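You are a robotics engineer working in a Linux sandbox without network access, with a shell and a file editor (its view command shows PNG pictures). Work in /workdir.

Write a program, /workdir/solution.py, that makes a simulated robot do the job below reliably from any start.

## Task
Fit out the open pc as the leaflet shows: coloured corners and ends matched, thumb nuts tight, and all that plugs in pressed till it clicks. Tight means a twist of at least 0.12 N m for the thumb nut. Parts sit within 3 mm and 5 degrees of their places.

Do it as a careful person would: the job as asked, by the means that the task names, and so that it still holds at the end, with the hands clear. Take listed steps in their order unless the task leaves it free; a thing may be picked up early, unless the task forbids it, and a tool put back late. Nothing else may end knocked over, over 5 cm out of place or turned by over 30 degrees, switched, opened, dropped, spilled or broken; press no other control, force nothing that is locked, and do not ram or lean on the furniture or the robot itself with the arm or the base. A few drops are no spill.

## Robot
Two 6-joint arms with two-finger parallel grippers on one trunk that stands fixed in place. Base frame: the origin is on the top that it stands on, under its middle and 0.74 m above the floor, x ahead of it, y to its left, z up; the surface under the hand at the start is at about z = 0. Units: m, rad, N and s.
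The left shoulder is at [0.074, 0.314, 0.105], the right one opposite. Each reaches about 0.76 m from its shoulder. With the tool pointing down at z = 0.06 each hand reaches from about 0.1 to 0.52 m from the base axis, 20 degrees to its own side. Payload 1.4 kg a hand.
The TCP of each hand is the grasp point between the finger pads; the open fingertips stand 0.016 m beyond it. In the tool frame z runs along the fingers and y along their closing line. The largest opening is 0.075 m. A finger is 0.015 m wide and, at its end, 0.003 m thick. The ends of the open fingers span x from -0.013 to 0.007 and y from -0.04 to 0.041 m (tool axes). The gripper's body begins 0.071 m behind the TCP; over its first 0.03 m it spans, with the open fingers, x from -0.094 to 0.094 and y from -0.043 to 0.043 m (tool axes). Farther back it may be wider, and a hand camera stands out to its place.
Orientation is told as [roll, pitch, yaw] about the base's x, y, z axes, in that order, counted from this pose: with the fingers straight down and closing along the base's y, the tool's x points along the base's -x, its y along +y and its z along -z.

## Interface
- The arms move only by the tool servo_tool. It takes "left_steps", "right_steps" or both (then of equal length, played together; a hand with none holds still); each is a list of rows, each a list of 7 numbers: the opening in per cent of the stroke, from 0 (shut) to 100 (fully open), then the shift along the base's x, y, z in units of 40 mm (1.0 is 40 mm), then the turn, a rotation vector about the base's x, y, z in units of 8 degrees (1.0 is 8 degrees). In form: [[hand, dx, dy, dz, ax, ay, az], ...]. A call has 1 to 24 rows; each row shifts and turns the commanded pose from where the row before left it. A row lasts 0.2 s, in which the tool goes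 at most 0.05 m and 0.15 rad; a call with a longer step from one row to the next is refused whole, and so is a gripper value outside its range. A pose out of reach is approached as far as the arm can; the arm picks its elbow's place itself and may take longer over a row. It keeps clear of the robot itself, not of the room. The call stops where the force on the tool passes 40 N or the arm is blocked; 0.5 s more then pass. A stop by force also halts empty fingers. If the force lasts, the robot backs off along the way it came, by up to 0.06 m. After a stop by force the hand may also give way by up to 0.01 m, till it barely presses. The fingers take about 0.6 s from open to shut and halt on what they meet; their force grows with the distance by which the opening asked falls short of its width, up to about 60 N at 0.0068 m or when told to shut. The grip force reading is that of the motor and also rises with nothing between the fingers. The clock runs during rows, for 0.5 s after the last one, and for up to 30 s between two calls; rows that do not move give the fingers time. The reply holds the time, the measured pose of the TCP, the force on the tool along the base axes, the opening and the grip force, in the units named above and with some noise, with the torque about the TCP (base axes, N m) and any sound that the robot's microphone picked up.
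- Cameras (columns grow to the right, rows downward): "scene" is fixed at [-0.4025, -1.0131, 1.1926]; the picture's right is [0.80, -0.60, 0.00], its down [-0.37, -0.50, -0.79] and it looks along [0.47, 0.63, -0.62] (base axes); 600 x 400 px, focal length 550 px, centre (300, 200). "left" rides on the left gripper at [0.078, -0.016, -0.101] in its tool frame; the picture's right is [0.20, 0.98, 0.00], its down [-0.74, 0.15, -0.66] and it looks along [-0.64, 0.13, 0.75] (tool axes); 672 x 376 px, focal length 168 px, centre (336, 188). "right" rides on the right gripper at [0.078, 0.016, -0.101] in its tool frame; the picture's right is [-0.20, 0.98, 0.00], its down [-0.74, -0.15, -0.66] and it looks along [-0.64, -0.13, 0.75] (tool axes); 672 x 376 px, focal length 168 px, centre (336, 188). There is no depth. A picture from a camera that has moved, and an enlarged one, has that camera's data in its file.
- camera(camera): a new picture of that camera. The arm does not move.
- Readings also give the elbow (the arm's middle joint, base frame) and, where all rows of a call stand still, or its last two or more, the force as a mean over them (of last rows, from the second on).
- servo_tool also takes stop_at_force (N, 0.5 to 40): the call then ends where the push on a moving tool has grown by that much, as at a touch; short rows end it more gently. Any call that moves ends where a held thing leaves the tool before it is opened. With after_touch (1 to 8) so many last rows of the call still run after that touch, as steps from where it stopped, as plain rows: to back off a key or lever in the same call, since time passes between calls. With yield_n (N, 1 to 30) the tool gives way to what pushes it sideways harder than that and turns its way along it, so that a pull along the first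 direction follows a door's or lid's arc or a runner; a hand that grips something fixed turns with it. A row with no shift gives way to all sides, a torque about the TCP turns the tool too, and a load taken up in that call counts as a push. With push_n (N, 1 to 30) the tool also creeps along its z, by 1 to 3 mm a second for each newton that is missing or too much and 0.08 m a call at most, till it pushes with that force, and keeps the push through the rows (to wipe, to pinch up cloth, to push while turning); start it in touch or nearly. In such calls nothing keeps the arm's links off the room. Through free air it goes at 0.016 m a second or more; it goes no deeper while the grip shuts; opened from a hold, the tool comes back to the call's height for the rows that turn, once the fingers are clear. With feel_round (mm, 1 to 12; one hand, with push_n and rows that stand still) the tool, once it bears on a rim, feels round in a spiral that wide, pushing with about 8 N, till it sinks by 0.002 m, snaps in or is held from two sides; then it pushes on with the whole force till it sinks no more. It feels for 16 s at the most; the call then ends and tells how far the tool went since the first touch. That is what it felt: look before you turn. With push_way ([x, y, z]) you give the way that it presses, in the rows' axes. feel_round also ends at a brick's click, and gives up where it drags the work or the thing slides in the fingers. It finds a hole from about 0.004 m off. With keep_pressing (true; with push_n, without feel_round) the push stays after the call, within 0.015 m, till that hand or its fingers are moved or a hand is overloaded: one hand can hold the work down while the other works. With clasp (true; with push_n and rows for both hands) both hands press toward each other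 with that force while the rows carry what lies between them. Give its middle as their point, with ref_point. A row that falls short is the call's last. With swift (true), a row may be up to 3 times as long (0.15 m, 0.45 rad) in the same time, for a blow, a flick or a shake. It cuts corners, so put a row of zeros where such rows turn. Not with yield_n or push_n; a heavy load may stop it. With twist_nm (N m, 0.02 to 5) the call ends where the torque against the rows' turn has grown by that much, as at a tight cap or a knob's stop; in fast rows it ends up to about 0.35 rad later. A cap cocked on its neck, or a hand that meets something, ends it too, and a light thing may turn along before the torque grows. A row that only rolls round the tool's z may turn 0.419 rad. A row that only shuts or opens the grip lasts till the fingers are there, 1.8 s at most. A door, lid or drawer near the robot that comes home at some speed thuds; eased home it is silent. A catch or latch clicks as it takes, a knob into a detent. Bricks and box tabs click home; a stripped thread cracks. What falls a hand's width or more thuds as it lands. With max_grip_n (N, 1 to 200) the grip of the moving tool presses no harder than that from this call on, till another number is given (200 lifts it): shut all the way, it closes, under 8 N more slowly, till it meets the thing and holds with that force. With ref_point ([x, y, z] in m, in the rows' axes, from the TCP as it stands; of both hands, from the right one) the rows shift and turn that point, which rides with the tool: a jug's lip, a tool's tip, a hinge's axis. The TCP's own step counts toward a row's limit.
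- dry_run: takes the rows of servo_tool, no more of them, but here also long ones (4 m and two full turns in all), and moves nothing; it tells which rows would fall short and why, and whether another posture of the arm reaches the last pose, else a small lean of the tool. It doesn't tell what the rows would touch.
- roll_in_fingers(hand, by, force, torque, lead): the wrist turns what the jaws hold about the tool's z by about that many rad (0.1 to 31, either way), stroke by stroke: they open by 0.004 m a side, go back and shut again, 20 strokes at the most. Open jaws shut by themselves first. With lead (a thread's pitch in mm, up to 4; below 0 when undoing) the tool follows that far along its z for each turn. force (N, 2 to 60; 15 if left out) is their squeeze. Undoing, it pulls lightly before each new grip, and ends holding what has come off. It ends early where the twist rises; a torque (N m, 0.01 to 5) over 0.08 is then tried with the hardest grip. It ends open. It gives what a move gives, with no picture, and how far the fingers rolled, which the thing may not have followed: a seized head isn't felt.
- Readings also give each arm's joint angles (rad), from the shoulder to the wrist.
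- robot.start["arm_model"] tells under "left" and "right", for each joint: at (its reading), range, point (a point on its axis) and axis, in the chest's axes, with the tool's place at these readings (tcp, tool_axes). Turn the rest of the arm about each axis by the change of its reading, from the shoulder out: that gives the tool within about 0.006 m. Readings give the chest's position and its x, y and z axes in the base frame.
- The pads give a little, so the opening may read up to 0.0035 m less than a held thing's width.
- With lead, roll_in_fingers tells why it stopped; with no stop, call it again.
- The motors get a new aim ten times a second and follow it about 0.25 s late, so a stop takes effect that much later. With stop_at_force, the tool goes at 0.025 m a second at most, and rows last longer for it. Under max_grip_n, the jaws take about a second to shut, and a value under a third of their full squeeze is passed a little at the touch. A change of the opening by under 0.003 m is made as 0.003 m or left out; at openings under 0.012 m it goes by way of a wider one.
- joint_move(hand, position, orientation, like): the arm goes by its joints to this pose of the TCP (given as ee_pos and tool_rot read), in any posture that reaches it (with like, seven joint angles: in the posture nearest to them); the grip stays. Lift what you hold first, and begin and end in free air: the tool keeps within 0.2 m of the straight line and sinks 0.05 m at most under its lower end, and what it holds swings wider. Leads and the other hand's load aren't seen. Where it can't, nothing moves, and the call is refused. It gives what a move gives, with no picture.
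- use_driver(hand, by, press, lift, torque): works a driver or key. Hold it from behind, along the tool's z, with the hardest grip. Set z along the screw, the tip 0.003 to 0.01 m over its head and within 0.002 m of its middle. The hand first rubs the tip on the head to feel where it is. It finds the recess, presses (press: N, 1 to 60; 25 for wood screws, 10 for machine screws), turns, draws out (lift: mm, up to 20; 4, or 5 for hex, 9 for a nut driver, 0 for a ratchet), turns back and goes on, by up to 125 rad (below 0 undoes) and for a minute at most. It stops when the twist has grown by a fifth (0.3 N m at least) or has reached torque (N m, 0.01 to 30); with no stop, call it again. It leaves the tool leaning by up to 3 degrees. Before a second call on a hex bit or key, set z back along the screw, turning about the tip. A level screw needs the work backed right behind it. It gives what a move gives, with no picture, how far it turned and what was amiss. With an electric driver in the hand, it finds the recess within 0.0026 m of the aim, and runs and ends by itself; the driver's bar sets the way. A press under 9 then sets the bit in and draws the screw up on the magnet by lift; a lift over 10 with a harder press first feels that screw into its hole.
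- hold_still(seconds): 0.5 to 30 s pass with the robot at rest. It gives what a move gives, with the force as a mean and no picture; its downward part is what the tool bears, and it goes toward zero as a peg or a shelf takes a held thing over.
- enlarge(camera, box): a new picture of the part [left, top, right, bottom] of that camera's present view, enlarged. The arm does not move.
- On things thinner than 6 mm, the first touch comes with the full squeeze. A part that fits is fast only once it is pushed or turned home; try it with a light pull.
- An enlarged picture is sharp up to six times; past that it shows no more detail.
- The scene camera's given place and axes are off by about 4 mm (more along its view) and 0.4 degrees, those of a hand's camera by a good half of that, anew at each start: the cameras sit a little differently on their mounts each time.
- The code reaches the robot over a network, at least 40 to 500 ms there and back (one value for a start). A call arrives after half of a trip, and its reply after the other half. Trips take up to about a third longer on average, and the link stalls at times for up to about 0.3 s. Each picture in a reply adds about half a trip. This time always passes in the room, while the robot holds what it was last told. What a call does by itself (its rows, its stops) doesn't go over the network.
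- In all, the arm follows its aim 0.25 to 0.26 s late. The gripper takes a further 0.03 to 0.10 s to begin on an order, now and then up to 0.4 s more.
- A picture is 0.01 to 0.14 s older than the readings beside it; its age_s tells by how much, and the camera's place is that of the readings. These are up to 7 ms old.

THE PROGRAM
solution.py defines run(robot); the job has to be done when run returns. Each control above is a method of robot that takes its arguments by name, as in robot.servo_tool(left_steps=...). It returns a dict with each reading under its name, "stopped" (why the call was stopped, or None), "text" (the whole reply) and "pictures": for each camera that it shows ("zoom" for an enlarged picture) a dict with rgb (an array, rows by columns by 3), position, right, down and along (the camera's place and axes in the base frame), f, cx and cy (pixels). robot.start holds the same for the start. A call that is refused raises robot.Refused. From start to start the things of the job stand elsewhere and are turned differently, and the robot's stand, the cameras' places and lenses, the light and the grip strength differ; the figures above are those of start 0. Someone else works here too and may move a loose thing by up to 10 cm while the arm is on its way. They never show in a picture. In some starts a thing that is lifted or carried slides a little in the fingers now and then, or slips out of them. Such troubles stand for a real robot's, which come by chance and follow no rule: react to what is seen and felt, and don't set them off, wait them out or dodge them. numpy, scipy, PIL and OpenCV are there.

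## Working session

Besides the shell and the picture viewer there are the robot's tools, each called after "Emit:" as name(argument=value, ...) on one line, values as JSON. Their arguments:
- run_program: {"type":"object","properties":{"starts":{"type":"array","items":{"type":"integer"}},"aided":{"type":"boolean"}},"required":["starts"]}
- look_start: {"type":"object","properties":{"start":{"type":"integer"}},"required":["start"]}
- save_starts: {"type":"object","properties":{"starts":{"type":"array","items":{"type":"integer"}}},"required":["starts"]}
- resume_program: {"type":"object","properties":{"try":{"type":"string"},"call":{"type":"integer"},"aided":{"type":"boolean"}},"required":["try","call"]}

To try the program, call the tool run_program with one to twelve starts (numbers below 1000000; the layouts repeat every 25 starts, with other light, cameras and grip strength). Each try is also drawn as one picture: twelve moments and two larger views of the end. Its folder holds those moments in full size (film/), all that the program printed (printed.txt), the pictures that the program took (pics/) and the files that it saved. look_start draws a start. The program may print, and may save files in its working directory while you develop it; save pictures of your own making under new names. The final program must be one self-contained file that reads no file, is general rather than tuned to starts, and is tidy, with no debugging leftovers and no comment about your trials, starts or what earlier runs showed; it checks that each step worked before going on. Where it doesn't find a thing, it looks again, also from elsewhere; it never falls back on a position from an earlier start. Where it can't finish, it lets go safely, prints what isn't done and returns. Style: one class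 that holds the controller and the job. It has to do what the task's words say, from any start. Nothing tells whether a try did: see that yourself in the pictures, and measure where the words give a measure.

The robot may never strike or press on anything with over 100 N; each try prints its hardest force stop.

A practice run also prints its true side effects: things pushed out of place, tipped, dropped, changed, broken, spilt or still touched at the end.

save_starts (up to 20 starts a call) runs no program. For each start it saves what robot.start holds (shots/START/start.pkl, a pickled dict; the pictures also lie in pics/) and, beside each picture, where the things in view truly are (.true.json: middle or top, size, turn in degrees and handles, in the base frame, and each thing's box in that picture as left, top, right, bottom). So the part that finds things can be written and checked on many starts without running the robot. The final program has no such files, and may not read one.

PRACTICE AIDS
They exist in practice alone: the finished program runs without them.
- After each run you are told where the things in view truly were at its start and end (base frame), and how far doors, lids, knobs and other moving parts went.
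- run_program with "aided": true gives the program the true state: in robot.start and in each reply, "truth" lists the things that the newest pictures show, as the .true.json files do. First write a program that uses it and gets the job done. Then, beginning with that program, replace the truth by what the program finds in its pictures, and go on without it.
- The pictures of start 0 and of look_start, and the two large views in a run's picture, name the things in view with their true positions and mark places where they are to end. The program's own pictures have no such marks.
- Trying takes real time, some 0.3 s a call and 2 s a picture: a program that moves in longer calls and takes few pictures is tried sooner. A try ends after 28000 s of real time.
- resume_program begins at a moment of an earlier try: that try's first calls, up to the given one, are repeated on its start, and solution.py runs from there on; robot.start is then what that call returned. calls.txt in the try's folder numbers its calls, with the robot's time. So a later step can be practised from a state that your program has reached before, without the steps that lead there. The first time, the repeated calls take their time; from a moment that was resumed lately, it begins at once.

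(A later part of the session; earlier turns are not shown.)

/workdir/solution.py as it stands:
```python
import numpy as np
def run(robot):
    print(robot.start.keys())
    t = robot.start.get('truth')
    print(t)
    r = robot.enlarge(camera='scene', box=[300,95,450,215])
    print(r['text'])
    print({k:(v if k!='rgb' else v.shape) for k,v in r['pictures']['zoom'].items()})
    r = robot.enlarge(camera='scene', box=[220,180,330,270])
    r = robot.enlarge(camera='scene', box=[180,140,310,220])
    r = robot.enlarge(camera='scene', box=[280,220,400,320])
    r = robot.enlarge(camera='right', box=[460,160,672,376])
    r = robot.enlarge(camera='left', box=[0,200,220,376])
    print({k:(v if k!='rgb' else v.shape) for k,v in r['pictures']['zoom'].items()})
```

View /workdir/runs/003_start0/film.png

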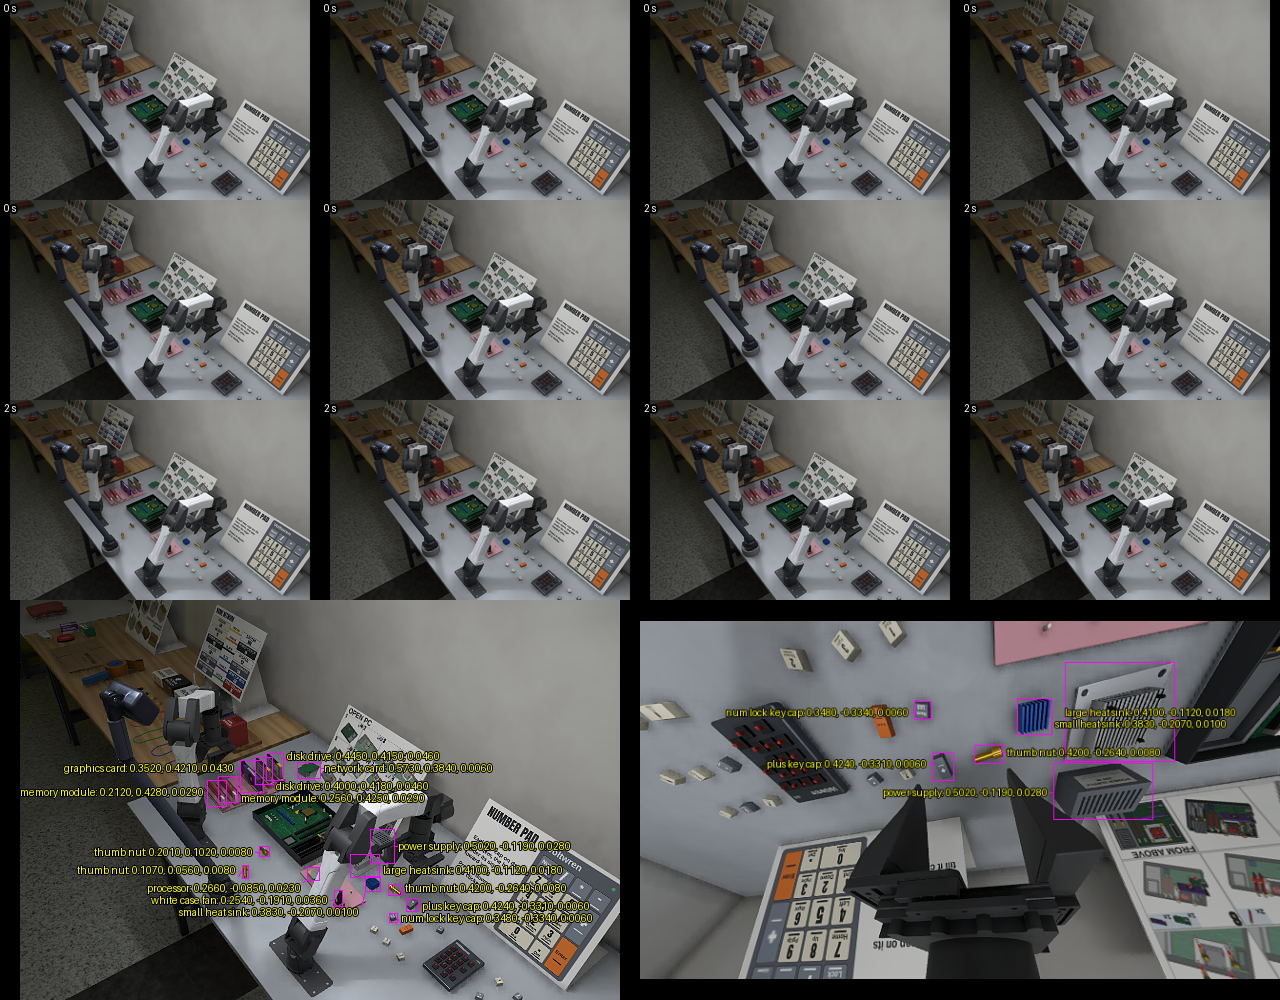

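View /workdir/runs/003_start0/pics/001_zoom.png

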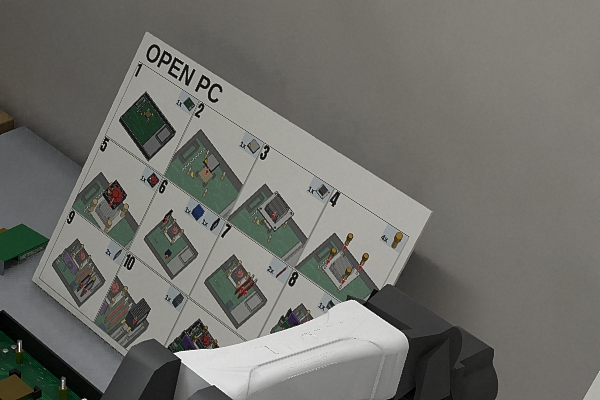

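View /workdir/runs/003_start0/pics/002_zoom.png

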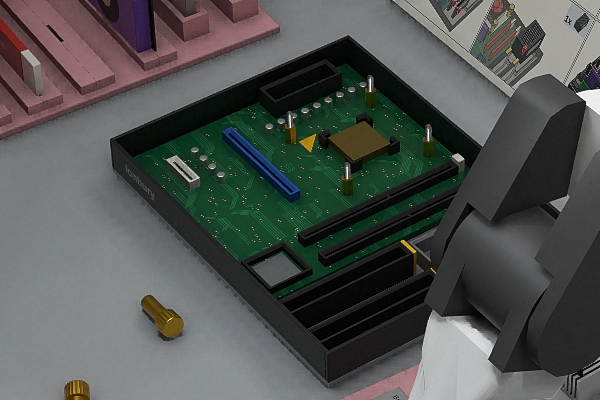

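View /workdir/runs/003_start0/pics/003_zoom.png

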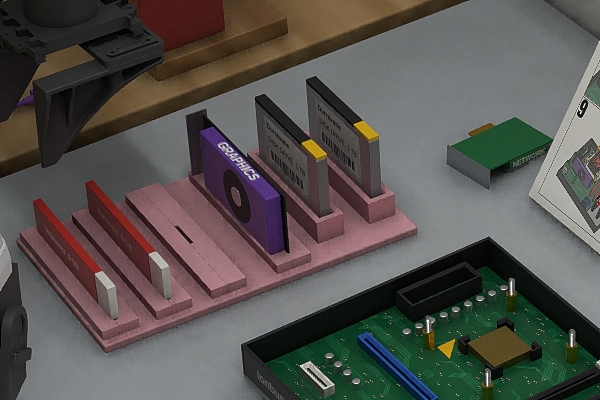

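View /workdir/runs/003_start0/pics/006_zoom.png

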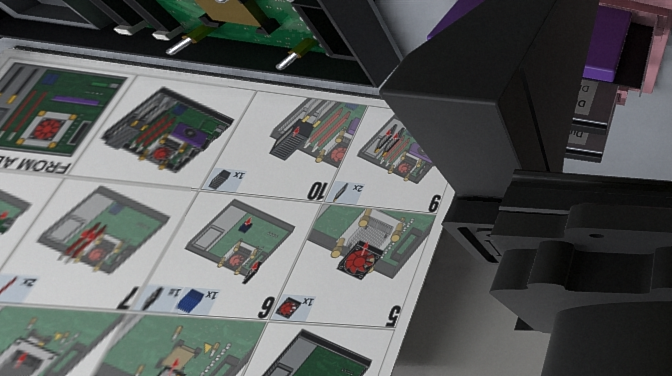

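```bash
cd /workdir; cat > survey.py <<'EOF'
import json,pickle,sys
for s in range(20):
    d=pickle.load(open(f'shots/{s}/start.pkl','rb'))
    t=json.load(open(f'shots/{s}/pics/000_scene.true.json'))['things']
    print('START',s,'cam',d['pictures']['scene']['position'],d['pictures']['scene']['f'],d['pictures']['left']['f'],'L',d['left_ee_pos'],'R',d['right_ee_pos'], d['chest position'])
    for x in t:
        if 'key cap' in x['name']: continue
        print('   %-16s %6.3f %6.3f %6.3f yaw %5.0f tilt %3d'%(x['name'],*x['centre'],x['yaw'],x['tilt']), x['size'] if s<2 else '')
EOF
python3 survey.py | head -130
```

```text
START 0 cam [-0.4025 -1.0131  1.1926] 549.5 168.4 L [0.2153, 0.5124, 0.1097] R [0.3973, -0.2967, 0.1184] [-0.0002, -0.0001, 0.1051]
   processor         0.266 -0.085  0.023 yaw   -94 tilt   0 [0.038, 0.038, 0.005]
   large heat sink   0.410 -0.112  0.018 yaw   -90 tilt   0 [0.09, 0.09, 0.035]
   white case fan    0.254 -0.191  0.036 yaw   -94 tilt  90 [0.056, 0.056, 0.015]
   power supply      0.502 -0.119  0.028 yaw    -2 tilt   0 [0.05, 0.085, 0.055]
   thumb nut         0.201  0.102  0.008 yaw    88 tilt  83 [0.017, 0.017, 0.038]
   thumb nut         0.420 -0.264  0.008 yaw   -79 tilt  83 [0.017, 0.017, 0.038]
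   thumb nut         0.107  0.056  0.008 yaw  -118 tilt  83 [0.017, 0.017, 0.038]
   small heat sink   0.383 -0.207  0.010 yaw   -91 tilt   0 [0.03, 0.03, 0.02]
   memory module     0.212  0.428  0.029 yaw   -93 tilt   0 [0.132, 0.007, 0.036]
   memory module     0.256  0.425  0.029 yaw   -93 tilt   0 [0.132, 0.007, 0.036]
   graphics card     0.352  0.421  0.043 yaw   -93 tilt   0 [0.133, 0.018, 0.065]
   network card      0.573  0.384  0.006 yaw     8 tilt  90 [0.076, 0.018, 0.057]
   disk drive        0.400  0.418  0.046 yaw   -93 tilt   0 [0.1, 0.01, 0.075]
   disk drive        0.445  0.415  0.046 yaw   -93 tilt   0 [0.1, 0.01, 0.075]
START 1 cam [-0.4704  1.1637  1.0444] 549.5 168.4 L [0.3972, 0.2965, 0.1018] R [0.184, -0.5307, 0.1203] [-0.0, -0.0, 0.105]
   processor         0.268 -0.392  0.023 yaw   -93 tilt   0 [0.038, 0.038, 0.005]
   large heat sink   0.151 -0.414  0.018 yaw   149 tilt   0 [0.09, 0.09, 0.035]
   white case fan    0.259 -0.498  0.036 yaw   -93 tilt  90 [0.056, 0.056, 0.015]
   power supply      0.531 -0.410  0.028 yaw    94 tilt   0 [0.05, 0.085, 0.055]
   thumb nut         0.397 -0.433  0.008 yaw    21 tilt  83 [0.017, 0.017, 0.038]
   thumb nut         0.188 -0.262  0.008 yaw    24 tilt  83 [0.017, 0.017, 0.038]
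   thumb nut         0.187 -0.015  0.008 yaw    88 tilt  83 [0.017, 0.017, 0.038]
   thumb nut         0.332 -0.406  0.016 yaw    81 tilt  83 [0.017, 0.017, 0.038]
   red cooler fan    0.533 -0.504  0.008 yaw   179 tilt   0 [0.056, 0.056, 0.015]
   small heat sink   0.392 -0.381  0.010 yaw   135 tilt   0 [0.03, 0.03, 0.02]
   memory module     0.206  0.185  0.029 yaw  -104 tilt   0 [0.132, 0.007, 0.036]
   memory module     0.248  0.174  0.029 yaw  -104 tilt   0 [0.132, 0.007, 0.036]
   graphics card     0.342  0.151  0.043 yaw  -104 tilt   0 [0.133, 0.018, 0.065]
   network card      0.291  0.260  0.017 yaw   -78 tilt  85 [0.076, 0.018, 0.057]
   disk drive        0.388  0.138  0.046 yaw  -104 tilt   0 [0.1, 0.01, 0.075]
   disk drive        0.433  0.127  0.046 yaw  -104 tilt   0 [0.1, 0.01, 0.075]
START 2 cam [-0.2803 -0.8419  0.9201] 549.5 168.4 L [0.3961, 0.2962, 0.11] R [0.397, -0.297, 0.1185] [-0.0001, -0.0002, 0.105]
   large heat sink   0.401 -0.177  0.018 yaw   -83 tilt   0 
   white case fan    0.257 -0.260  0.036 yaw   -90 tilt  90 
   power supply      0.635 -0.216  0.028 yaw   -10 tilt   0 
   thumb nut         0.179  0.059  0.008 yaw   -43 tilt  83 
   thumb nut         0.121 -0.033  0.008 yaw  -115 tilt  83 
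   thumb nut         0.384 -0.319  0.008 yaw    -4 tilt  83 
   thumb nut         0.496 -0.151  0.008 yaw  -138 tilt  83 
   red cooler fan    0.516 -0.278  0.008 yaw   139 tilt   0 
   memory module     0.257  0.367  0.029 yaw   -97 tilt   0 
   memory module     0.301  0.362  0.029 yaw   -97 tilt   0 
   graphics card     0.512  0.139  0.008 yaw    89 tilt  90 
   network card      0.198  0.318  0.006 yaw    78 tilt  90 
   disk drive        0.444  0.344  0.046 yaw   -97 tilt   0 
   disk drive        0.489  0.338  0.046 yaw   -97 tilt   0 
   slotted foam holder  0.374  0.353  0.014 yaw   -97 tilt   0 
START 3 cam [-0.1261 -0.5302  0.6679] 445.5 168.4 L [0.2263, 0.5067, 0.109] R [0.3974, -0.2965, 0.1175] [0.0001, -0.0001, 0.1049]
   processor         0.252 -0.049  0.023 yaw   -93 tilt   0 
   large heat sink   0.415 -0.079  0.018 yaw  -102 tilt   0 
   white case fan    0.242 -0.154  0.036 yaw   -93 tilt  90 
   power supply      0.619 -0.140  0.028 yaw     2 tilt   0 
   thumb nut         0.307 -0.214  0.012 yaw  -130 tilt 102 
   thumb nut         0.170 -0.036  0.008 yaw   -68 tilt  83 
   thumb nut         0.145 -0.172  0.008 yaw    17 tilt  83 
   thumb nut         0.204 -0.271  0.008 yaw    94 tilt  83 
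   red cooler fan    0.123  0.119  0.008 yaw  -161 tilt   0 
   small heat sink   0.384 -0.201  0.010 yaw  -121 tilt   0 
   memory module     0.307  0.491  0.029 yaw   -87 tilt   0 
   memory module     0.351  0.493  0.029 yaw   -87 tilt   0 
   graphics card     0.236  0.392  0.008 yaw   -14 tilt  90 
   network card      0.181  0.483  0.006 yaw   180 tilt  90 
   disk drive        0.494  0.501  0.046 yaw   -87 tilt   0 
   disk drive        0.540  0.504  0.046 yaw   -87 tilt   0 
START 4 cam [-0.4777 -0.902   1.232 ] 549.5 168.4 L [0.2345, 0.4998, 0.1094] R [0.3972, -0.2968, 0.1185] [0.0, 0.0001, 0.105]
   processor         0.261 -0.054  0.023 yaw   -90 tilt   0 
   large heat sink   0.396 -0.079  0.018 yaw   -86 tilt   0 
   white case fan    0.257 -0.160  0.036 yaw   -90 tilt  90 
   power supply      0.580 -0.166  0.028 yaw  -128 tilt   0 
   thumb nut         0.122  0.147  0.008 yaw  -135 tilt  83 
   thumb nut         0.138 -0.188  0.008 yaw    29 tilt  83 
   thumb nut         0.500 -0.077  0.008 yaw   -67 tilt  83 
   red cooler fan    0.097 -0.069  0.008 yaw    23 tilt   0 
   small heat sink   0.377 -0.196  0.010 yaw   -99 tilt   0 
   memory module     0.273  0.416  0.029 yaw   -88 tilt   0 
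   memory module     0.317  0.417  0.029 yaw   -88 tilt   0 
   graphics card     0.413  0.421  0.043 yaw   -88 tilt   0 
   network card      0.170  0.375  0.006 yaw   111 tilt  90 
   disk drive        0.461  0.422  0.046 yaw   -88 tilt   0 
   disk drive        0.507  0.423  0.046 yaw   -88 tilt   0 
START 5 cam [-0.2054 -0.3607  0.9414] 482.7 168.4 L [0.397, 0.2968, 0.1093] R [0.3974, -0.2974, 0.1174] [0.0001, 0.0, 0.105]
   processor         0.261 -0.154  0.023 yaw   -90 tilt   0 
   large heat sink   0.410 -0.164  0.018 yaw   -90 tilt   0 
   white case fan    0.257 -0.260  0.036 yaw   -90 tilt  90 
   power supply      0.504 -0.137  0.028 yaw    -1 tilt   0 
   thumb nut         0.212  0.003  0.008 yaw  -167 tilt  83 
   thumb nut         0.196 -0.245  0.008 yaw   156 tilt  83 
   thumb nut         0.166  0.084  0.008 yaw  -144 tilt  83 
   thumb nut         0.145 -0.250  0.008 yaw   147 tilt  83 
   red cooler fan    0.486 -0.264  0.008 yaw   127 tilt   0 
   small heat sink   0.116 -0.149  0.010 yaw    83 tilt   0 
   memory module     0.271  0.360  0.029 yaw   -89 tilt   0 
   memory module     0.315  0.360  0.029 yaw   -89 tilt   0 
   graphics card     0.182  0.182  0.008 yaw   -12 tilt  90 
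   network card      0.171  0.360  0.006 yaw  -108 tilt  90 
   disk drive        0.459  0.362  0.046 yaw   -89 tilt   0 
   disk drive        0.505  0.363  0.046 yaw   -89 tilt   0 
START 6 cam [-0.0769  0.0901  1.459 ] 549.5 168.4 L [0.398, 0.2963, 0.1095] R [0.3971, -0.2971, 0.1176] [-0.0, 0.0002, 0.105]
   processor         0.193 -0.212  0.023 yaw   -85 tilt   0 
   large heat sink   0.083 -0.114  0.018 yaw   165 tilt   0 
   white case fan    0.198 -0.318  0.036 yaw   -85 tilt  90 
   power supply      0.462 -0.195  0.028 yaw    -5 tilt   0 
   thumb nut         0.494 -0.275  0.008 yaw   -21 tilt  83 
   thumb nut         0.564 -0.289  0.008 yaw   -13 tilt  83 
   thumb nut         0.203  0.100  0.008 yaw  -128 tilt  83 
   thumb nut         0.591 -0.342  0.008 yaw   178 tilt  83 
   red cooler fan    0.445 -0.356  0.008 yaw   -80 tilt   0 
   small heat sink   0.613 -0.242  0.010 yaw  -179 tilt   0 
   memory module     0.270  0.326  0.029 yaw   -92 tilt   0 
   memory module     0.314  0.325  0.029 yaw   -92 tilt   0 
   graphics card     0.504  0.417  0.013 yaw  -178 tilt  97 
   network card      0.165  0.296  0.006 yaw    63 tilt  90 
   disk drive        0.457  0.319  0.046 yaw   -92 tilt   0 
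   disk drive        0.503  0.317  0.046 yaw   -92 tilt   0 
START 7 cam [ 0.0084 -0.4571  0.9492] 449.1 168.4 L [0.3972, 0.2962, 0.1075] R [0.3981, -0.297, 0.1164] [-0.0, -0.0001, 0.105]
   processor         0.233 -0.183  0.023 yaw   -91 tilt   0 
   large heat sink   0.410 -0.173  0.018 yaw   -89 tilt   0 
   white case fan    0.228 -0.289  0.036 yaw   -91 tilt  90 
   power supply      0.499 -0.144  0.028 yaw    -1 tilt   0 
   thumb nut         0.473 -0.292  0.008 yaw   169 tilt  83 
   thumb nut         0.389 -0.315  0.008 yaw    65 tilt  83 
   thumb nut         0.218  0.016  0.008 yaw    81 tilt  83 
   thumb nut         0.555 -0.255  0.008 yaw   145 tilt  83 
   red cooler fan    0.030 -0.161  0.008 yaw  -100 tilt   0 
   small heat sink   0.652 -0.289  0.010 yaw    68 tilt   0 
   memory module     0.229  0.372  0.029 yaw   -85 tilt   0 
   memory module     0.273  0.376  0.029 yaw   -85 tilt   0 
   graphics card     0.452  0.276  0.008 yaw    15 tilt  90 
   network card      0.176  0.371  0.011 yaw   -22 tilt  90 
```

```bash
cd /workdir; python3 -c "
import pickle,numpy as np,cv2
ims=[pickle.load(open(f'shots/{s}/start.pkl','rb'))['pictures']['scene']['rgb'] for s in range(20)]
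for k in range(2):
    rows=[np.hstack(ims[k*9+3*r:k*9+3*r+3]) for r in range(3)]
    cv2.imwrite(f'/tmp/m{k}.png',np.vstack(rows)[:,:,::-1])
"
```

```text
(no output)
```

View /tmp/m0.png

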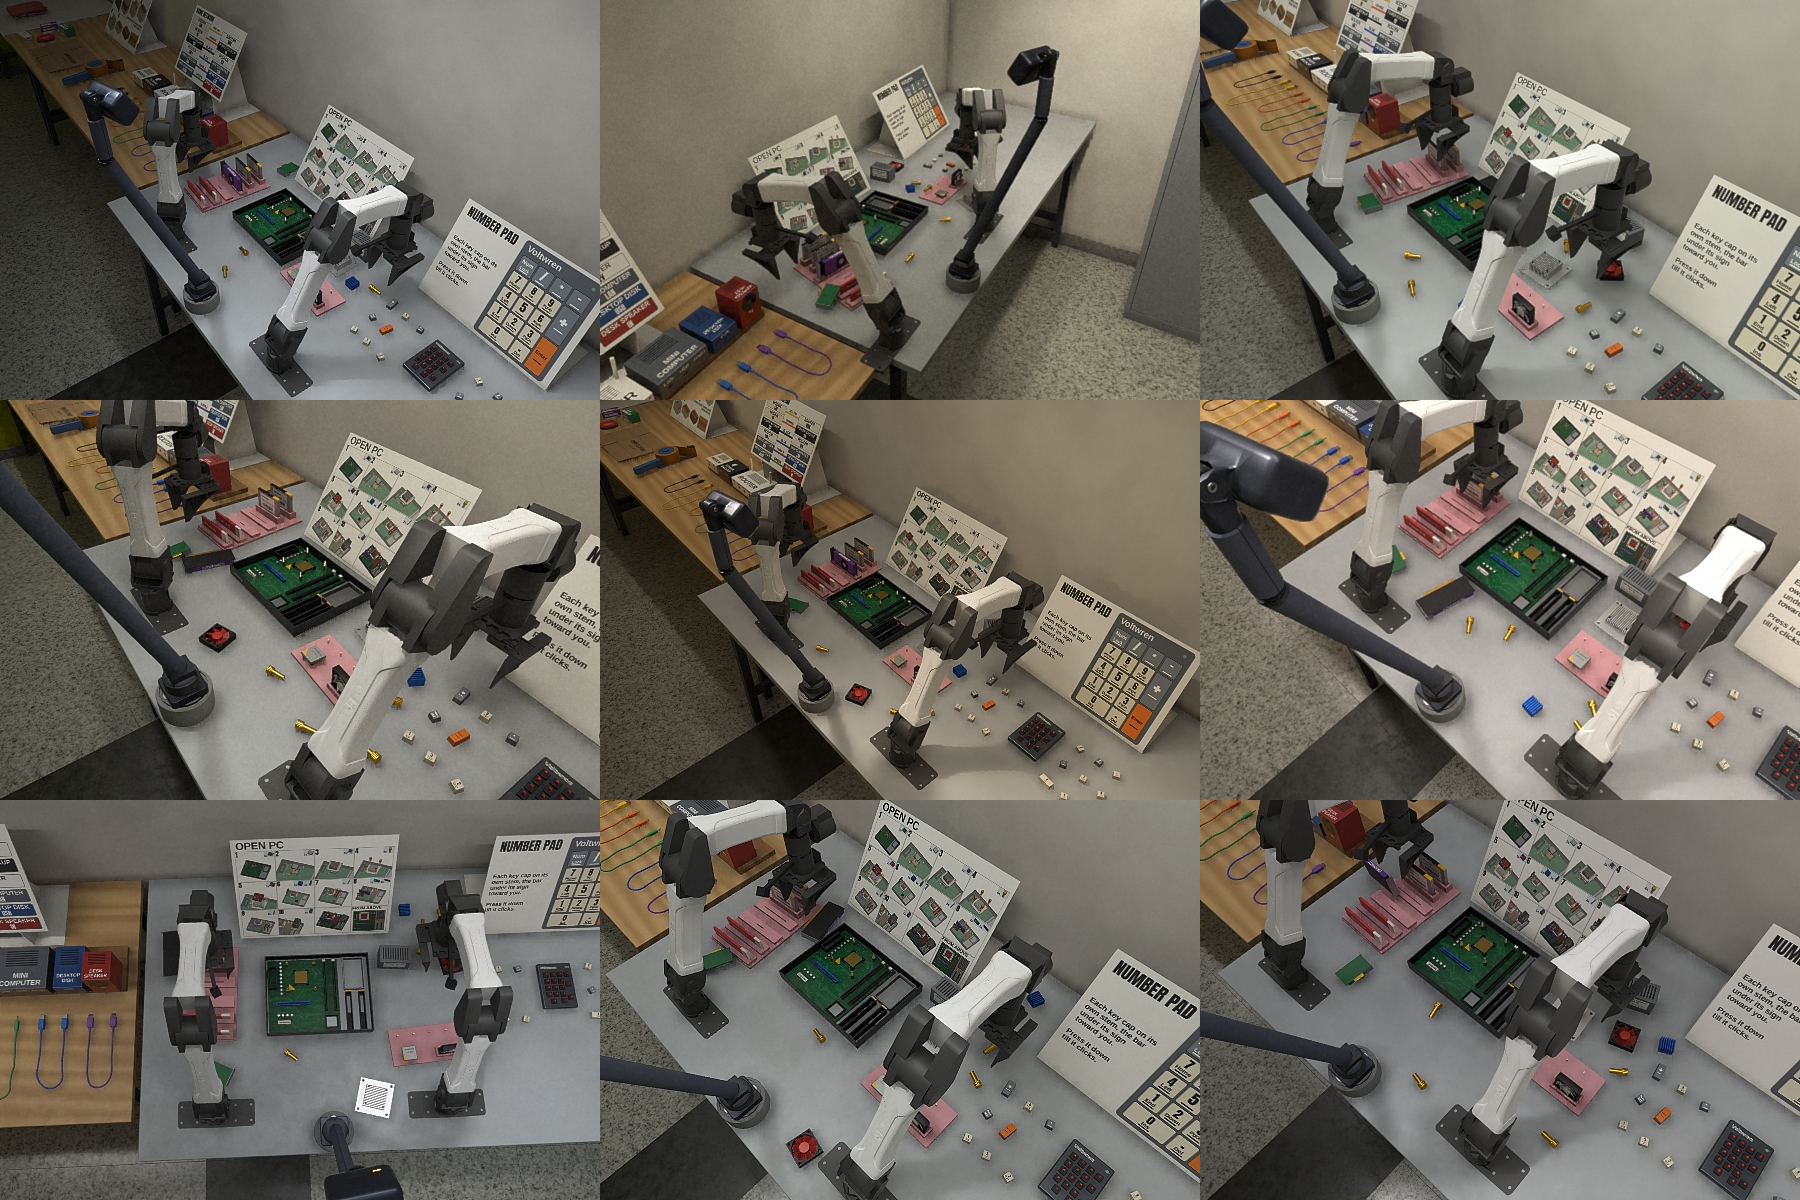

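```bash
cd /workdir; cat > survey2.py <<'EOF'
import json,pickle,sys,collections
D=collections.defaultdict(list)
for s in range(20):
    t=json.load(open(f'shots/{s}/pics/000_left.true.json'))['things']
    for x in t:
        D[x['name']].append((s,x))
for n,l in D.items():
    if 'key cap' in n: continue
    print(n,len(l),l[0][1]['size'])
    if n in('memory module','disk drive'):
        print('  ',' | '.join('%d: %.2f %.2f %.3f %d %d'%(s,*x['centre'],x['yaw'],x['tilt']) for s,x in l[::2]));
        print('   tilts',set(x['tilt'] for s,x in l)); continue
    print('  ',' | '.join('%d: %.2f %.2f %.3f %d %d'%(s,*x['centre'],x['yaw'],x['tilt']) for s,x in l))
EOF
python3 survey2.py
```

```text
processor 17 [0.038, 0.038, 0.005]
   0: 0.27 -0.09 0.023 -94 0 | 1: 0.27 -0.39 0.023 -93 0 | 3: 0.25 -0.05 0.023 -93 0 | 4: 0.26 -0.05 0.023 -90 0 | 5: 0.26 -0.15 0.023 -90 0 | 6: 0.19 -0.21 0.023 -85 0 | 7: 0.23 -0.18 0.023 -91 0 | 9: 0.26 -0.05 0.023 -90 0 | 10: 0.26 -0.05 0.023 -90 0 | 11: 0.26 0.15 0.023 -90 0 | 13: 0.19 -0.17 0.023 -76 0 | 14: 0.27 0.13 0.023 -89 0 | 15: 0.17 -0.17 0.023 -51 0 | 16: 0.27 0.17 0.023 -91 0 | 17: 0.26 -0.35 0.023 -90 0 | 18: 0.18 0.03 0.023 -87 0 | 19: 0.26 -0.15 0.023 -90 0
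large heat sink 20 [0.09, 0.09, 0.035]
   0: 0.41 -0.11 0.018 -90 0 | 1: 0.15 -0.41 0.018 149 0 | 2: 0.40 -0.18 0.018 -83 0 | 3: 0.41 -0.08 0.018 -102 0 | 4: 0.40 -0.08 0.018 -86 0 | 5: 0.41 -0.16 0.018 -90 0 | 6: 0.08 -0.11 0.018 165 0 | 7: 0.41 -0.17 0.018 -89 0 | 8: 0.40 -0.25 0.018 -86 0 | 9: 0.40 -0.06 0.018 -76 0 | 10: 0.41 -0.04 0.018 -88 0 | 11: 0.40 0.15 0.018 -91 0 | 12: 0.11 0.09 0.018 97 0 | 13: 0.41 -0.16 0.018 -97 0 | 14: 0.12 0.14 0.018 -18 0 | 15: 0.43 -0.22 0.018 82 0 | 16: 0.43 0.15 0.018 -95 0 | 17: 0.40 -0.38 0.018 85 0 | 18: 0.41 0.03 0.018 -82 0 | 19: 0.42 -0.19 0.018 -87 0
white case fan 18 [0.056, 0.056, 0.015]
   0: 0.25 -0.19 0.036 -94 90 | 1: 0.26 -0.50 0.036 -93 90 | 2: 0.26 -0.26 0.036 -90 90 | 3: 0.24 -0.15 0.036 -93 90 | 4: 0.26 -0.16 0.036 -90 90 | 5: 0.26 -0.26 0.036 -90 90 | 6: 0.20 -0.32 0.036 -85 90 | 7: 0.23 -0.29 0.036 -91 90 | 8: 0.26 -0.36 0.036 -90 90 | 9: 0.26 -0.16 0.036 -90 90 | 10: 0.26 -0.16 0.036 -90 90 | 12: 0.27 -0.20 0.036 -91 90 | 13: 0.21 -0.28 0.036 -76 90 | 15: 0.23 -0.26 0.036 -51 90 | 16: 0.27 0.06 0.036 -91 90 | 17: 0.26 -0.46 0.036 -90 90 | 18: 0.18 -0.08 0.036 -87 90 | 19: 0.26 -0.26 0.036 -90 90
power supply 20 [0.05, 0.085, 0.055]
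   0: 0.50 -0.12 0.028 -2 0 | 1: 0.53 -0.41 0.028 94 0 | 2: 0.64 -0.22 0.028 -10 0 | 3: 0.62 -0.14 0.028 2 0 | 4: 0.58 -0.17 0.028 -128 0 | 5: 0.50 -0.14 0.028 -1 0 | 6: 0.46 -0.20 0.028 -5 0 | 7: 0.50 -0.14 0.028 -1 0 | 8: 0.54 -0.34 0.028 19 0 | 9: 0.50 -0.19 0.028 -144 0 | 10: 0.50 -0.06 0.028 0 0 | 11: 0.52 0.11 0.028 111 0 | 12: 0.41 -0.04 0.028 71 0 | 13: 0.53 -0.21 0.028 -144 0 | 14: 0.47 0.12 0.028 -24 0 | 15: 0.57 -0.29 0.028 -91 0 | 16: 0.64 0.06 0.028 -36 0 | 17: 0.50 -0.39 0.028 1 0 | 18: 0.51 0.05 0.028 1 0 | 19: 0.52 -0.33 0.028 -94 0
thumb nut 74 [0.017, 0.017, 0.038]
   0: 0.20 0.10 0.008 88 83 | 0: 0.42 -0.26 0.008 -79 83 | 0: 0.11 0.06 0.008 -118 83 | 1: 0.40 -0.43 0.008 21 83 | 1: 0.19 -0.26 0.008 24 83 | 1: 0.19 -0.01 0.008 88 83 | 1: 0.33 -0.41 0.016 81 83 | 2: 0.18 0.06 0.008 -43 83 | 2: 0.12 -0.03 0.008 -115 83 | 2: 0.38 -0.32 0.008 -4 83 | 2: 0.50 -0.15 0.008 -138 83 | 3: 0.31 -0.21 0.012 -130 102 | 3: 0.17 -0.04 0.008 -68 83 | 3: 0.14 -0.17 0.008 17 83 | 3: 0.20 -0.27 0.008 94 83 | 4: 0.12 0.15 0.008 -135 83 | 4: 0.14 -0.19 0.008 29 83 | 4: 0.50 -0.08 0.008 -67 83 | 5: 0.21 0.00 0.008 -167 83 | 5: 0.20 -0.24 0.008 156 83 | 5: 0.17 0.08 0.008 -144 83 | 5: 0.14 -0.25 0.008 147 83 | 6: 0.49 -0.28 0.008 -21 83 | 6: 0.56 -0.29 0.008 -13 83 | 6: 0.20 0.10 0.008 -128 83 | 6: 0.59 -0.34 0.008 178 83 | 7: 0.47 -0.29 0.008 169 83 | 7: 0.39 -0.32 0.008 65 83 | 7: 0.22 0.02 0.008 81 83 | 7: 0.56 -0.26 0.008 145 83 | 8: 0.16 -0.39 0.008 85 83 | 8: 0.22 -0.02 0.008 -169 83 | 8: 0.07 -0.11 0.008 80 83 | 8: 0.37 -0.41 0.008 121 83 | 9: 0.09 0.06 0.008 141 83 | 9: 0.15 -0.22 0.008 -89 83 | 9: 0.15 0.10 0.008 -112 83 | 9: 0.19 0.02 0.008 13 83 | 10: 0.37 -0.13 0.008 -108 83 | 10: 0.10 -0.12 0.008 43 83 | 10: 0.16 0.08 0.008 75 83 | 10: 0.18 -0.03 0.008 -91 83 | 11: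 0.06 0.17 0.008 91 83 | 11: 0.18 0.30 0.008 -180 83 | 11: 0.66 0.10 0.008 -8 83 | 12: 0.49 -0.28 0.008 -158 83 | 12: 0.11 -0.07 0.008 91 83 | 12: 0.45 -0.11 0.008 174 83 | 12: 0.45 -0.17 0.008 -165 83 | 13: 0.16 0.05 0.008 142 83 | 13: 0.18 -0.06 0.008 24 83 | 14: 0.11 0.01 0.008 2 83 | 14: 0.16 0.23 0.008 56 83 | 14: 0.40 0.14 0.008 92 83 | 14: 0.15 0.28 0.008 -119 83 | 15: 0.18 0.06 0.008 -84 83 | 15: 0.46 -0.11 0.008 119 83 | 15: 0.51 -0.08 0.008 -103 83 | 15: 0.48 -0.40 0.008 17 83 | 16: 0.17 0.45 0.008 -118 83 | 16: 0.02 0.13 0.008 142 83 | 16: 0.18 0.17 0.008 89 83 | 17: 0.26 -0.29 0.011 64 72 | 17: 0.18 -0.22 0.008 131 83 | 17: 0.18 -0.42 0.008 136 83 | 17: 0.16 -0.27 0.008 65 83 | 18: 0.15 0.32 0.008 -46 83 | 18: 0.35 -0.11 0.008 -127 83 | 18: 0.50 0.13 0.008 100 83 | 18: 0.16 0.25 0.008 -133 83 | 19: 0.20 0.04 0.008 -9 83 | 19: 0.52 0.03 0.008 89 83 | 19: 0.19 -0.35 0.008 36 83 | 19: 0.33 -0.14 0.015 2 77
small heat sink 19 [0.03, 0.03, 0.02]
   0: 0.38 -0.21 0.010 -91 0 | 1: 0.39 -0.38 0.010 135 0 | 3: 0.38 -0.20 0.010 -121 0 | 4: 0.38 -0.20 0.010 -99 0 | 5: 0.12 -0.15 0.010 83 0 | 6: 0.61 -0.24 0.010 -179 0 | 7: 0.65 -0.29 0.010 68 0 | 8: 0.48 -0.46 0.010 113 0 | 9: 0.39 -0.19 0.010 -74 0 | 10: 0.43 -0.13 0.010 -43 0 | 11: 0.50 -0.02 0.010 179 0 | 12: 0.55 -0.06 0.010 116 0 | 13: 0.45 -0.32 0.010 -147 0 | 14: 0.53 0.02 0.010 -4 0 | 15: 0.15 -0.03 0.010 -37 0 | 16: 0.56 0.08 0.010 -75 0 | 17: 0.62 -0.38 0.010 -144 0 | 18: 0.57 -0.01 0.010 -8 0 | 19: 0.62 -0.23 0.010 -169 0
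memory module 40 [0.132, 0.007, 0.036]
   0: 0.21 0.43 0.029 -93 0 | 1: 0.21 0.18 0.029 -104 0 | 2: 0.26 0.37 0.029 -97 0 | 3: 0.31 0.49 0.029 -87 0 | 4: 0.27 0.42 0.029 -88 0 | 5: 0.27 0.36 0.029 -89 0 | 6: 0.27 0.33 0.029 -92 0 | 7: 0.23 0.37 0.029 -85 0 | 8: 0.26 0.27 0.029 -92 0 | 9: 0.17 0.44 0.029 -83 0 | 10: 0.15 0.48 0.029 -100 0 | 11: 0.24 0.62 0.029 -91 0 | 12: 0.25 0.43 0.029 -90 0 | 13: 0.22 0.33 0.029 -92 0 | 14: 0.20 0.72 0.029 -111 0 | 15: 0.25 0.34 0.029 -90 0 | 16: 0.25 0.64 0.029 -89 0 | 17: 0.25 0.17 0.029 -95 0 | 18: 0.13 0.51 0.029 -91 0 | 19: 0.22 0.35 0.029 -79 0
   tilts {0}
graphics card 20 [0.133, 0.018, 0.065]
   0: 0.35 0.42 0.043 -93 0 | 1: 0.34 0.15 0.043 -104 0 | 2: 0.51 0.14 0.008 89 90 | 3: 0.24 0.39 0.008 -14 90 | 4: 0.41 0.42 0.043 -88 0 | 5: 0.18 0.18 0.008 -12 90 | 6: 0.50 0.42 0.013 -178 97 | 7: 0.45 0.28 0.008 15 90 | 8: 0.39 0.35 0.040 81 12 | 9: 0.45 0.55 0.008 132 90 | 10: 0.28 0.46 0.043 -100 0 | 11: 0.17 0.62 0.008 -112 90 | 12: 0.39 0.51 0.026 92 90 | 13: 0.52 0.15 0.008 -91 90 | 14: 0.51 0.47 0.008 -90 90 | 15: 0.19 0.35 0.008 86 90 | 16: 0.16 0.51 0.008 3 90 | 17: 0.17 0.04 0.008 25 90 | 18: 0.09 0.60 0.013 -127 98 | 19: 0.35 0.38 0.043 -79 0
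network card 20 [0.076, 0.018, 0.057]
   0: 0.57 0.38 0.006 8 90 | 1: 0.29 0.26 0.017 -78 85 | 2: 0.20 0.32 0.006 78 90 | 3: 0.18 0.48 0.006 180 90 | 4: 0.17 0.38 0.006 111 90 | 5: 0.17 0.36 0.006 -108 90 | 6: 0.17 0.30 0.006 63 90 | 7: 0.18 0.37 0.011 -22 90 | 8: 0.17 0.20 0.006 174 90 | 9: 0.11 0.49 0.006 114 90 | 10: 0.43 0.46 0.010 -87 90 | 11: 0.16 0.48 0.006 7 90 | 12: 0.22 0.35 0.015 -51 111 | 13: 0.18 0.18 0.006 -72 90 | 14: 0.16 0.43 0.006 -65 90 | 15: 0.57 0.33 0.006 -152 90 | 16: 0.17 0.67 0.006 -163 90 | 17: 0.17 0.18 0.006 1 90 | 18: 0.22 0.52 0.039 -91 0 | 19: 0.17 0.12 0.006 -79 90
disk drive 40 [0.1, 0.01, 0.075]
   0: 0.40 0.42 0.046 -93 0 | 1: 0.39 0.14 0.046 -104 0 | 2: 0.44 0.34 0.046 -97 0 | 3: 0.49 0.50 0.046 -87 0 | 4: 0.46 0.42 0.046 -88 0 | 5: 0.46 0.36 0.046 -89 0 | 6: 0.46 0.32 0.046 -92 0 | 7: 0.42 0.39 0.046 -85 0 | 8: 0.45 0.26 0.046 -92 0 | 9: 0.36 0.47 0.046 -83 0 | 10: 0.33 0.45 0.046 -100 0 | 11: 0.42 0.61 0.046 -91 0 | 12: 0.44 0.43 0.046 -90 0 | 13: 0.41 0.32 0.046 -92 0 | 14: 0.37 0.65 0.046 -111 0 | 15: 0.44 0.34 0.046 -90 0 | 16: 0.44 0.65 0.046 -89 0 | 17: 0.44 0.15 0.046 -95 0 | 18: 0.32 0.51 0.046 -91 0 | 19: 0.40 0.39 0.046 -79 0
   tilts {0}
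red cooler fan 19 [0.056, 0.056, 0.015]
   1: 0.53 -0.50 0.008 179 0 | 2: 0.52 -0.28 0.008 139 0 | 3: 0.12 0.12 0.008 -161 0 | 4: 0.10 -0.07 0.008 23 0 | 5: 0.49 -0.26 0.008 127 0 | 6: 0.45 -0.36 0.008 -80 0 | 7: 0.03 -0.16 0.008 -100 0 | 8: 0.44 -0.38 0.008 -74 0 | 9: 0.18 -0.13 0.008 178 0 | 10: 0.41 -0.22 0.008 70 0 | 11: 0.39 0.01 0.008 -73 0 | 12: 0.55 -0.19 0.008 113 0 | 13: 0.37 -0.27 0.008 154 0 | 14: 0.41 0.00 0.008 33 0 | 15: 0.55 -0.20 0.008 43 0 | 16: 0.39 0.00 0.008 -94 0 | 17: 0.44 -0.51 0.008 151 0 | 18: 0.54 -0.12 0.008 -48 0 | 19: 0.15 -0.22 0.008 -168 0
slotted foam holder 3 [0.16, 0.27, 0.028]
   2: 0.37 0.35 0.014 -97 0 | 8: 0.38 0.27 0.014 -92 0 | 13: 0.34 0.33 0.014 -92 0
number pad 3 [0.094, 0.13, 0.016]
   11: 0.37 -0.29 0.008 -90 0 | 14: 0.37 -0.29 0.008 -90 0 | 16: 0.37 -0.29 0.008 -90 0
open pc 1 [0.286, 0.22, 0.04]
   11: 0.37 0.37 0.020 -90 0
```

View /tmp/m1.png

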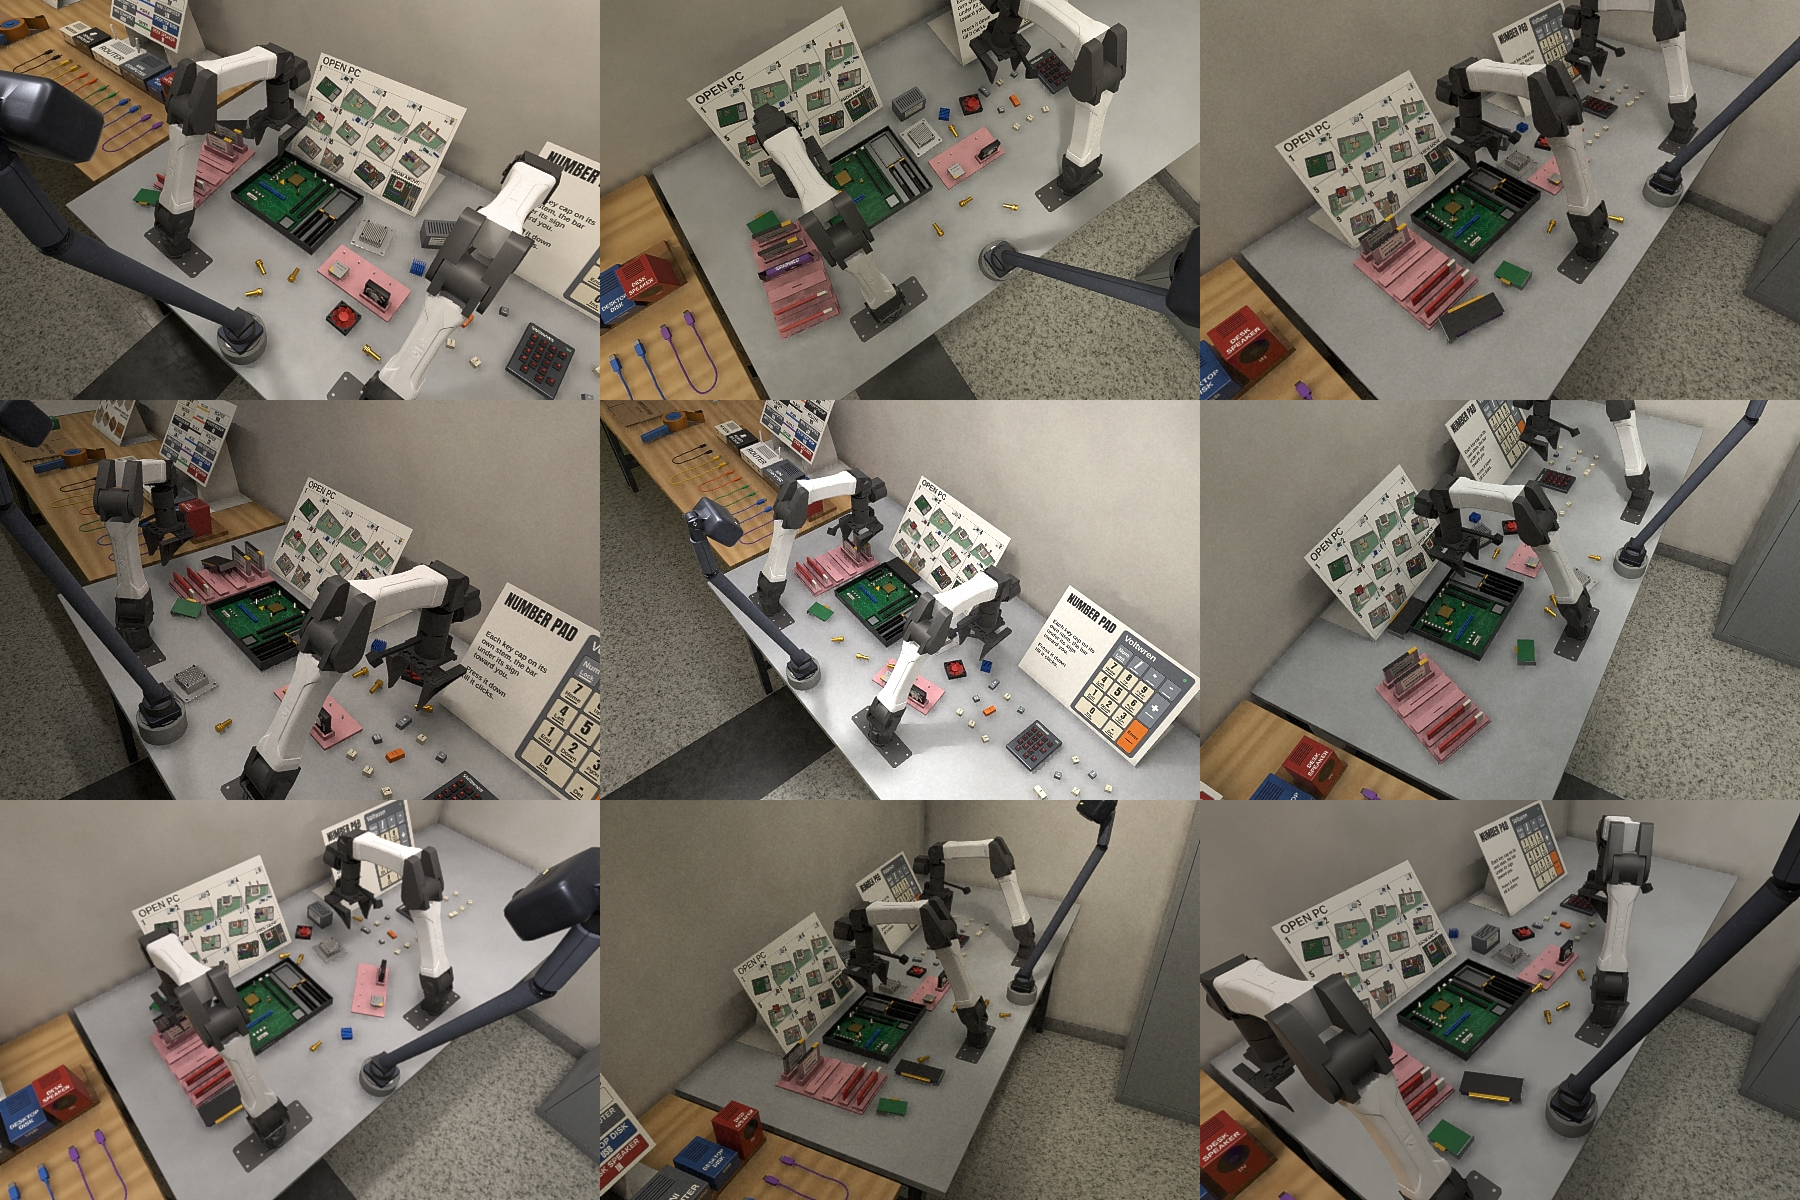

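```bash
mkdir -p /workdir/dev /workdir/exp; cd /workdir; cat > dev/base.py <<'EOF'
import numpy as np, math, pickle
from scipy.spatial.transform import Rotation as Rot
R0 = np.diag([-1.0, 1.0, -1.0])
def rv(v): return Rot.from_rotvec(np.asarray(v, float)).as_matrix()
def logR(R): return Rot.from_matrix(R).as_rotvec()
def rpy(r, p, y): return Rot.from_euler('xyz', [r, p, y]).as_matrix() @ R0
def to_rpy(R): return Rot.from_matrix(R @ R0).as_euler('xyz')
def T(R, p):
    M = np.eye(4); M[:3, :3] = R; M[:3, 3] = p; return M
class Dev:
    def __init__(s, robot):
        s.r = robot; s.last = robot.start; s.log = []
        s.cmd = {h: s.pose(h) for h in ('left', 'right')}
        s.grip = {h: s.last[h+'_gripper_width']/0.075*100 for h in ('left', 'right')}
        s.grip = {h: min(100, max(0, v)) for h, v in s.grip.items()}
        s.n = 0
    def pose(s, h):
        return T(rpy(*s.last[h+'_tool_rot']), s.last[h+'_ee_pos'])
    def call(s, name, **k):
        r = getattr(s.r, name)(**k); s.n += 1
        if 'left_ee_pos' in r: s.last = r
        s.log.append((s.n, name, k, {a: (b if a != 'pictures' else {c: {e: f for e, f in d.items() if e != 'rgb'} for c, d in b.items()}) for a, b in r.items()}, {h: s.cmd[h].copy() for h in s.cmd}))
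        return r
    def save(s): pickle.dump((({a: b for a, b in s.r.start.items() if a != 'pictures'}), s.log), open('log.pkl', 'wb'))
    def move(s, h, R, p, grip=None, step=0.03, turn=0.12, still=0, **k):
        a = s.cmd[h]; d = np.asarray(p)-a[:3, 3]; w = logR(R @ a[:3, :3].T)
        n = max(1, math.ceil(np.linalg.norm(d)/step), math.ceil(np.linalg.norm(w)/turn))
        if grip is not None: s.grip[h] = grip
        rows = [[s.grip[h], *(d/n/0.04).tolist(), *(w/n/math.radians(8)).tolist()]]*n + [[s.grip[h], 0, 0, 0, 0, 0, 0]]*still
        s.cmd[h] = T(R, p)
        for i in range(0, len(rows), 24):
            r = s.call('servo_tool', **{h+'_steps': rows[i:i+24]}, **k)
            if r['stopped']: print('STOPPED', r['stopped']); break
        return r
    def err(s, h):
        m = s.pose(h); c = s.cmd[h]
        return np.round((m[:3, 3]-c[:3, 3])*1000, 1), np.round(np.degrees(logR(m[:3, :3] @ c[:3, :3].T)), 2)
    def zoom(s, h, X, half):
        pic = s.call('camera', camera=h)['pictures'][h] if h not in s.last.get('pictures', {}) else s.last['pictures'][h]
        d = np.asarray(X)-pic['position']; z = d@pic['along']
        u = pic['cx']+pic['f']*(d@pic['right'])/z; v = pic['cy']+pic['f']*(d@pic['down'])/z
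        return s.call('enlarge', camera=h, box=[int(u-half*672/376), int(v-half), int(u+half*672/376), int(v+half)])
EOF
cat > exp/e1.py <<'EOF'
def run(robot):
    d = Dev(robot)
    r = d.move('left', rpy(0,0,0), [0.2153,0.5124,0.2]); print(r['text'], r.keys(), r['pictures'].keys()); print(d.err('left'))
    r = d.move('left', rpy(0,0,0), [0.40,0.14,0.2]); print(d.err('left'))
    r = d.call('camera', camera='left'); print(r.keys(), r['text'])
    for box in ([200,0,480,160],[230,0,350,70],[330,0,450,70],[230,60,350,130],[330,60,450,130]):
        r = d.call('enlarge', camera='left', box=box); print(r.keys(), r['text'])
    r = d.move('left', rpy(0,-1.0,0), [0.42,0.14,0.22]); print(d.err('left'))
    r = d.call('camera', camera='left')
    for box in ([200,0,480,160],):
        r = d.call('enlarge', camera='left', box=box)
    print(robot.dry_run(left_steps=[[100,5,0,0,0,0,0]])['text'])
    d.save()
EOF
cat dev/base.py exp/e1.py > solution.py
```

```text
(no output)
```

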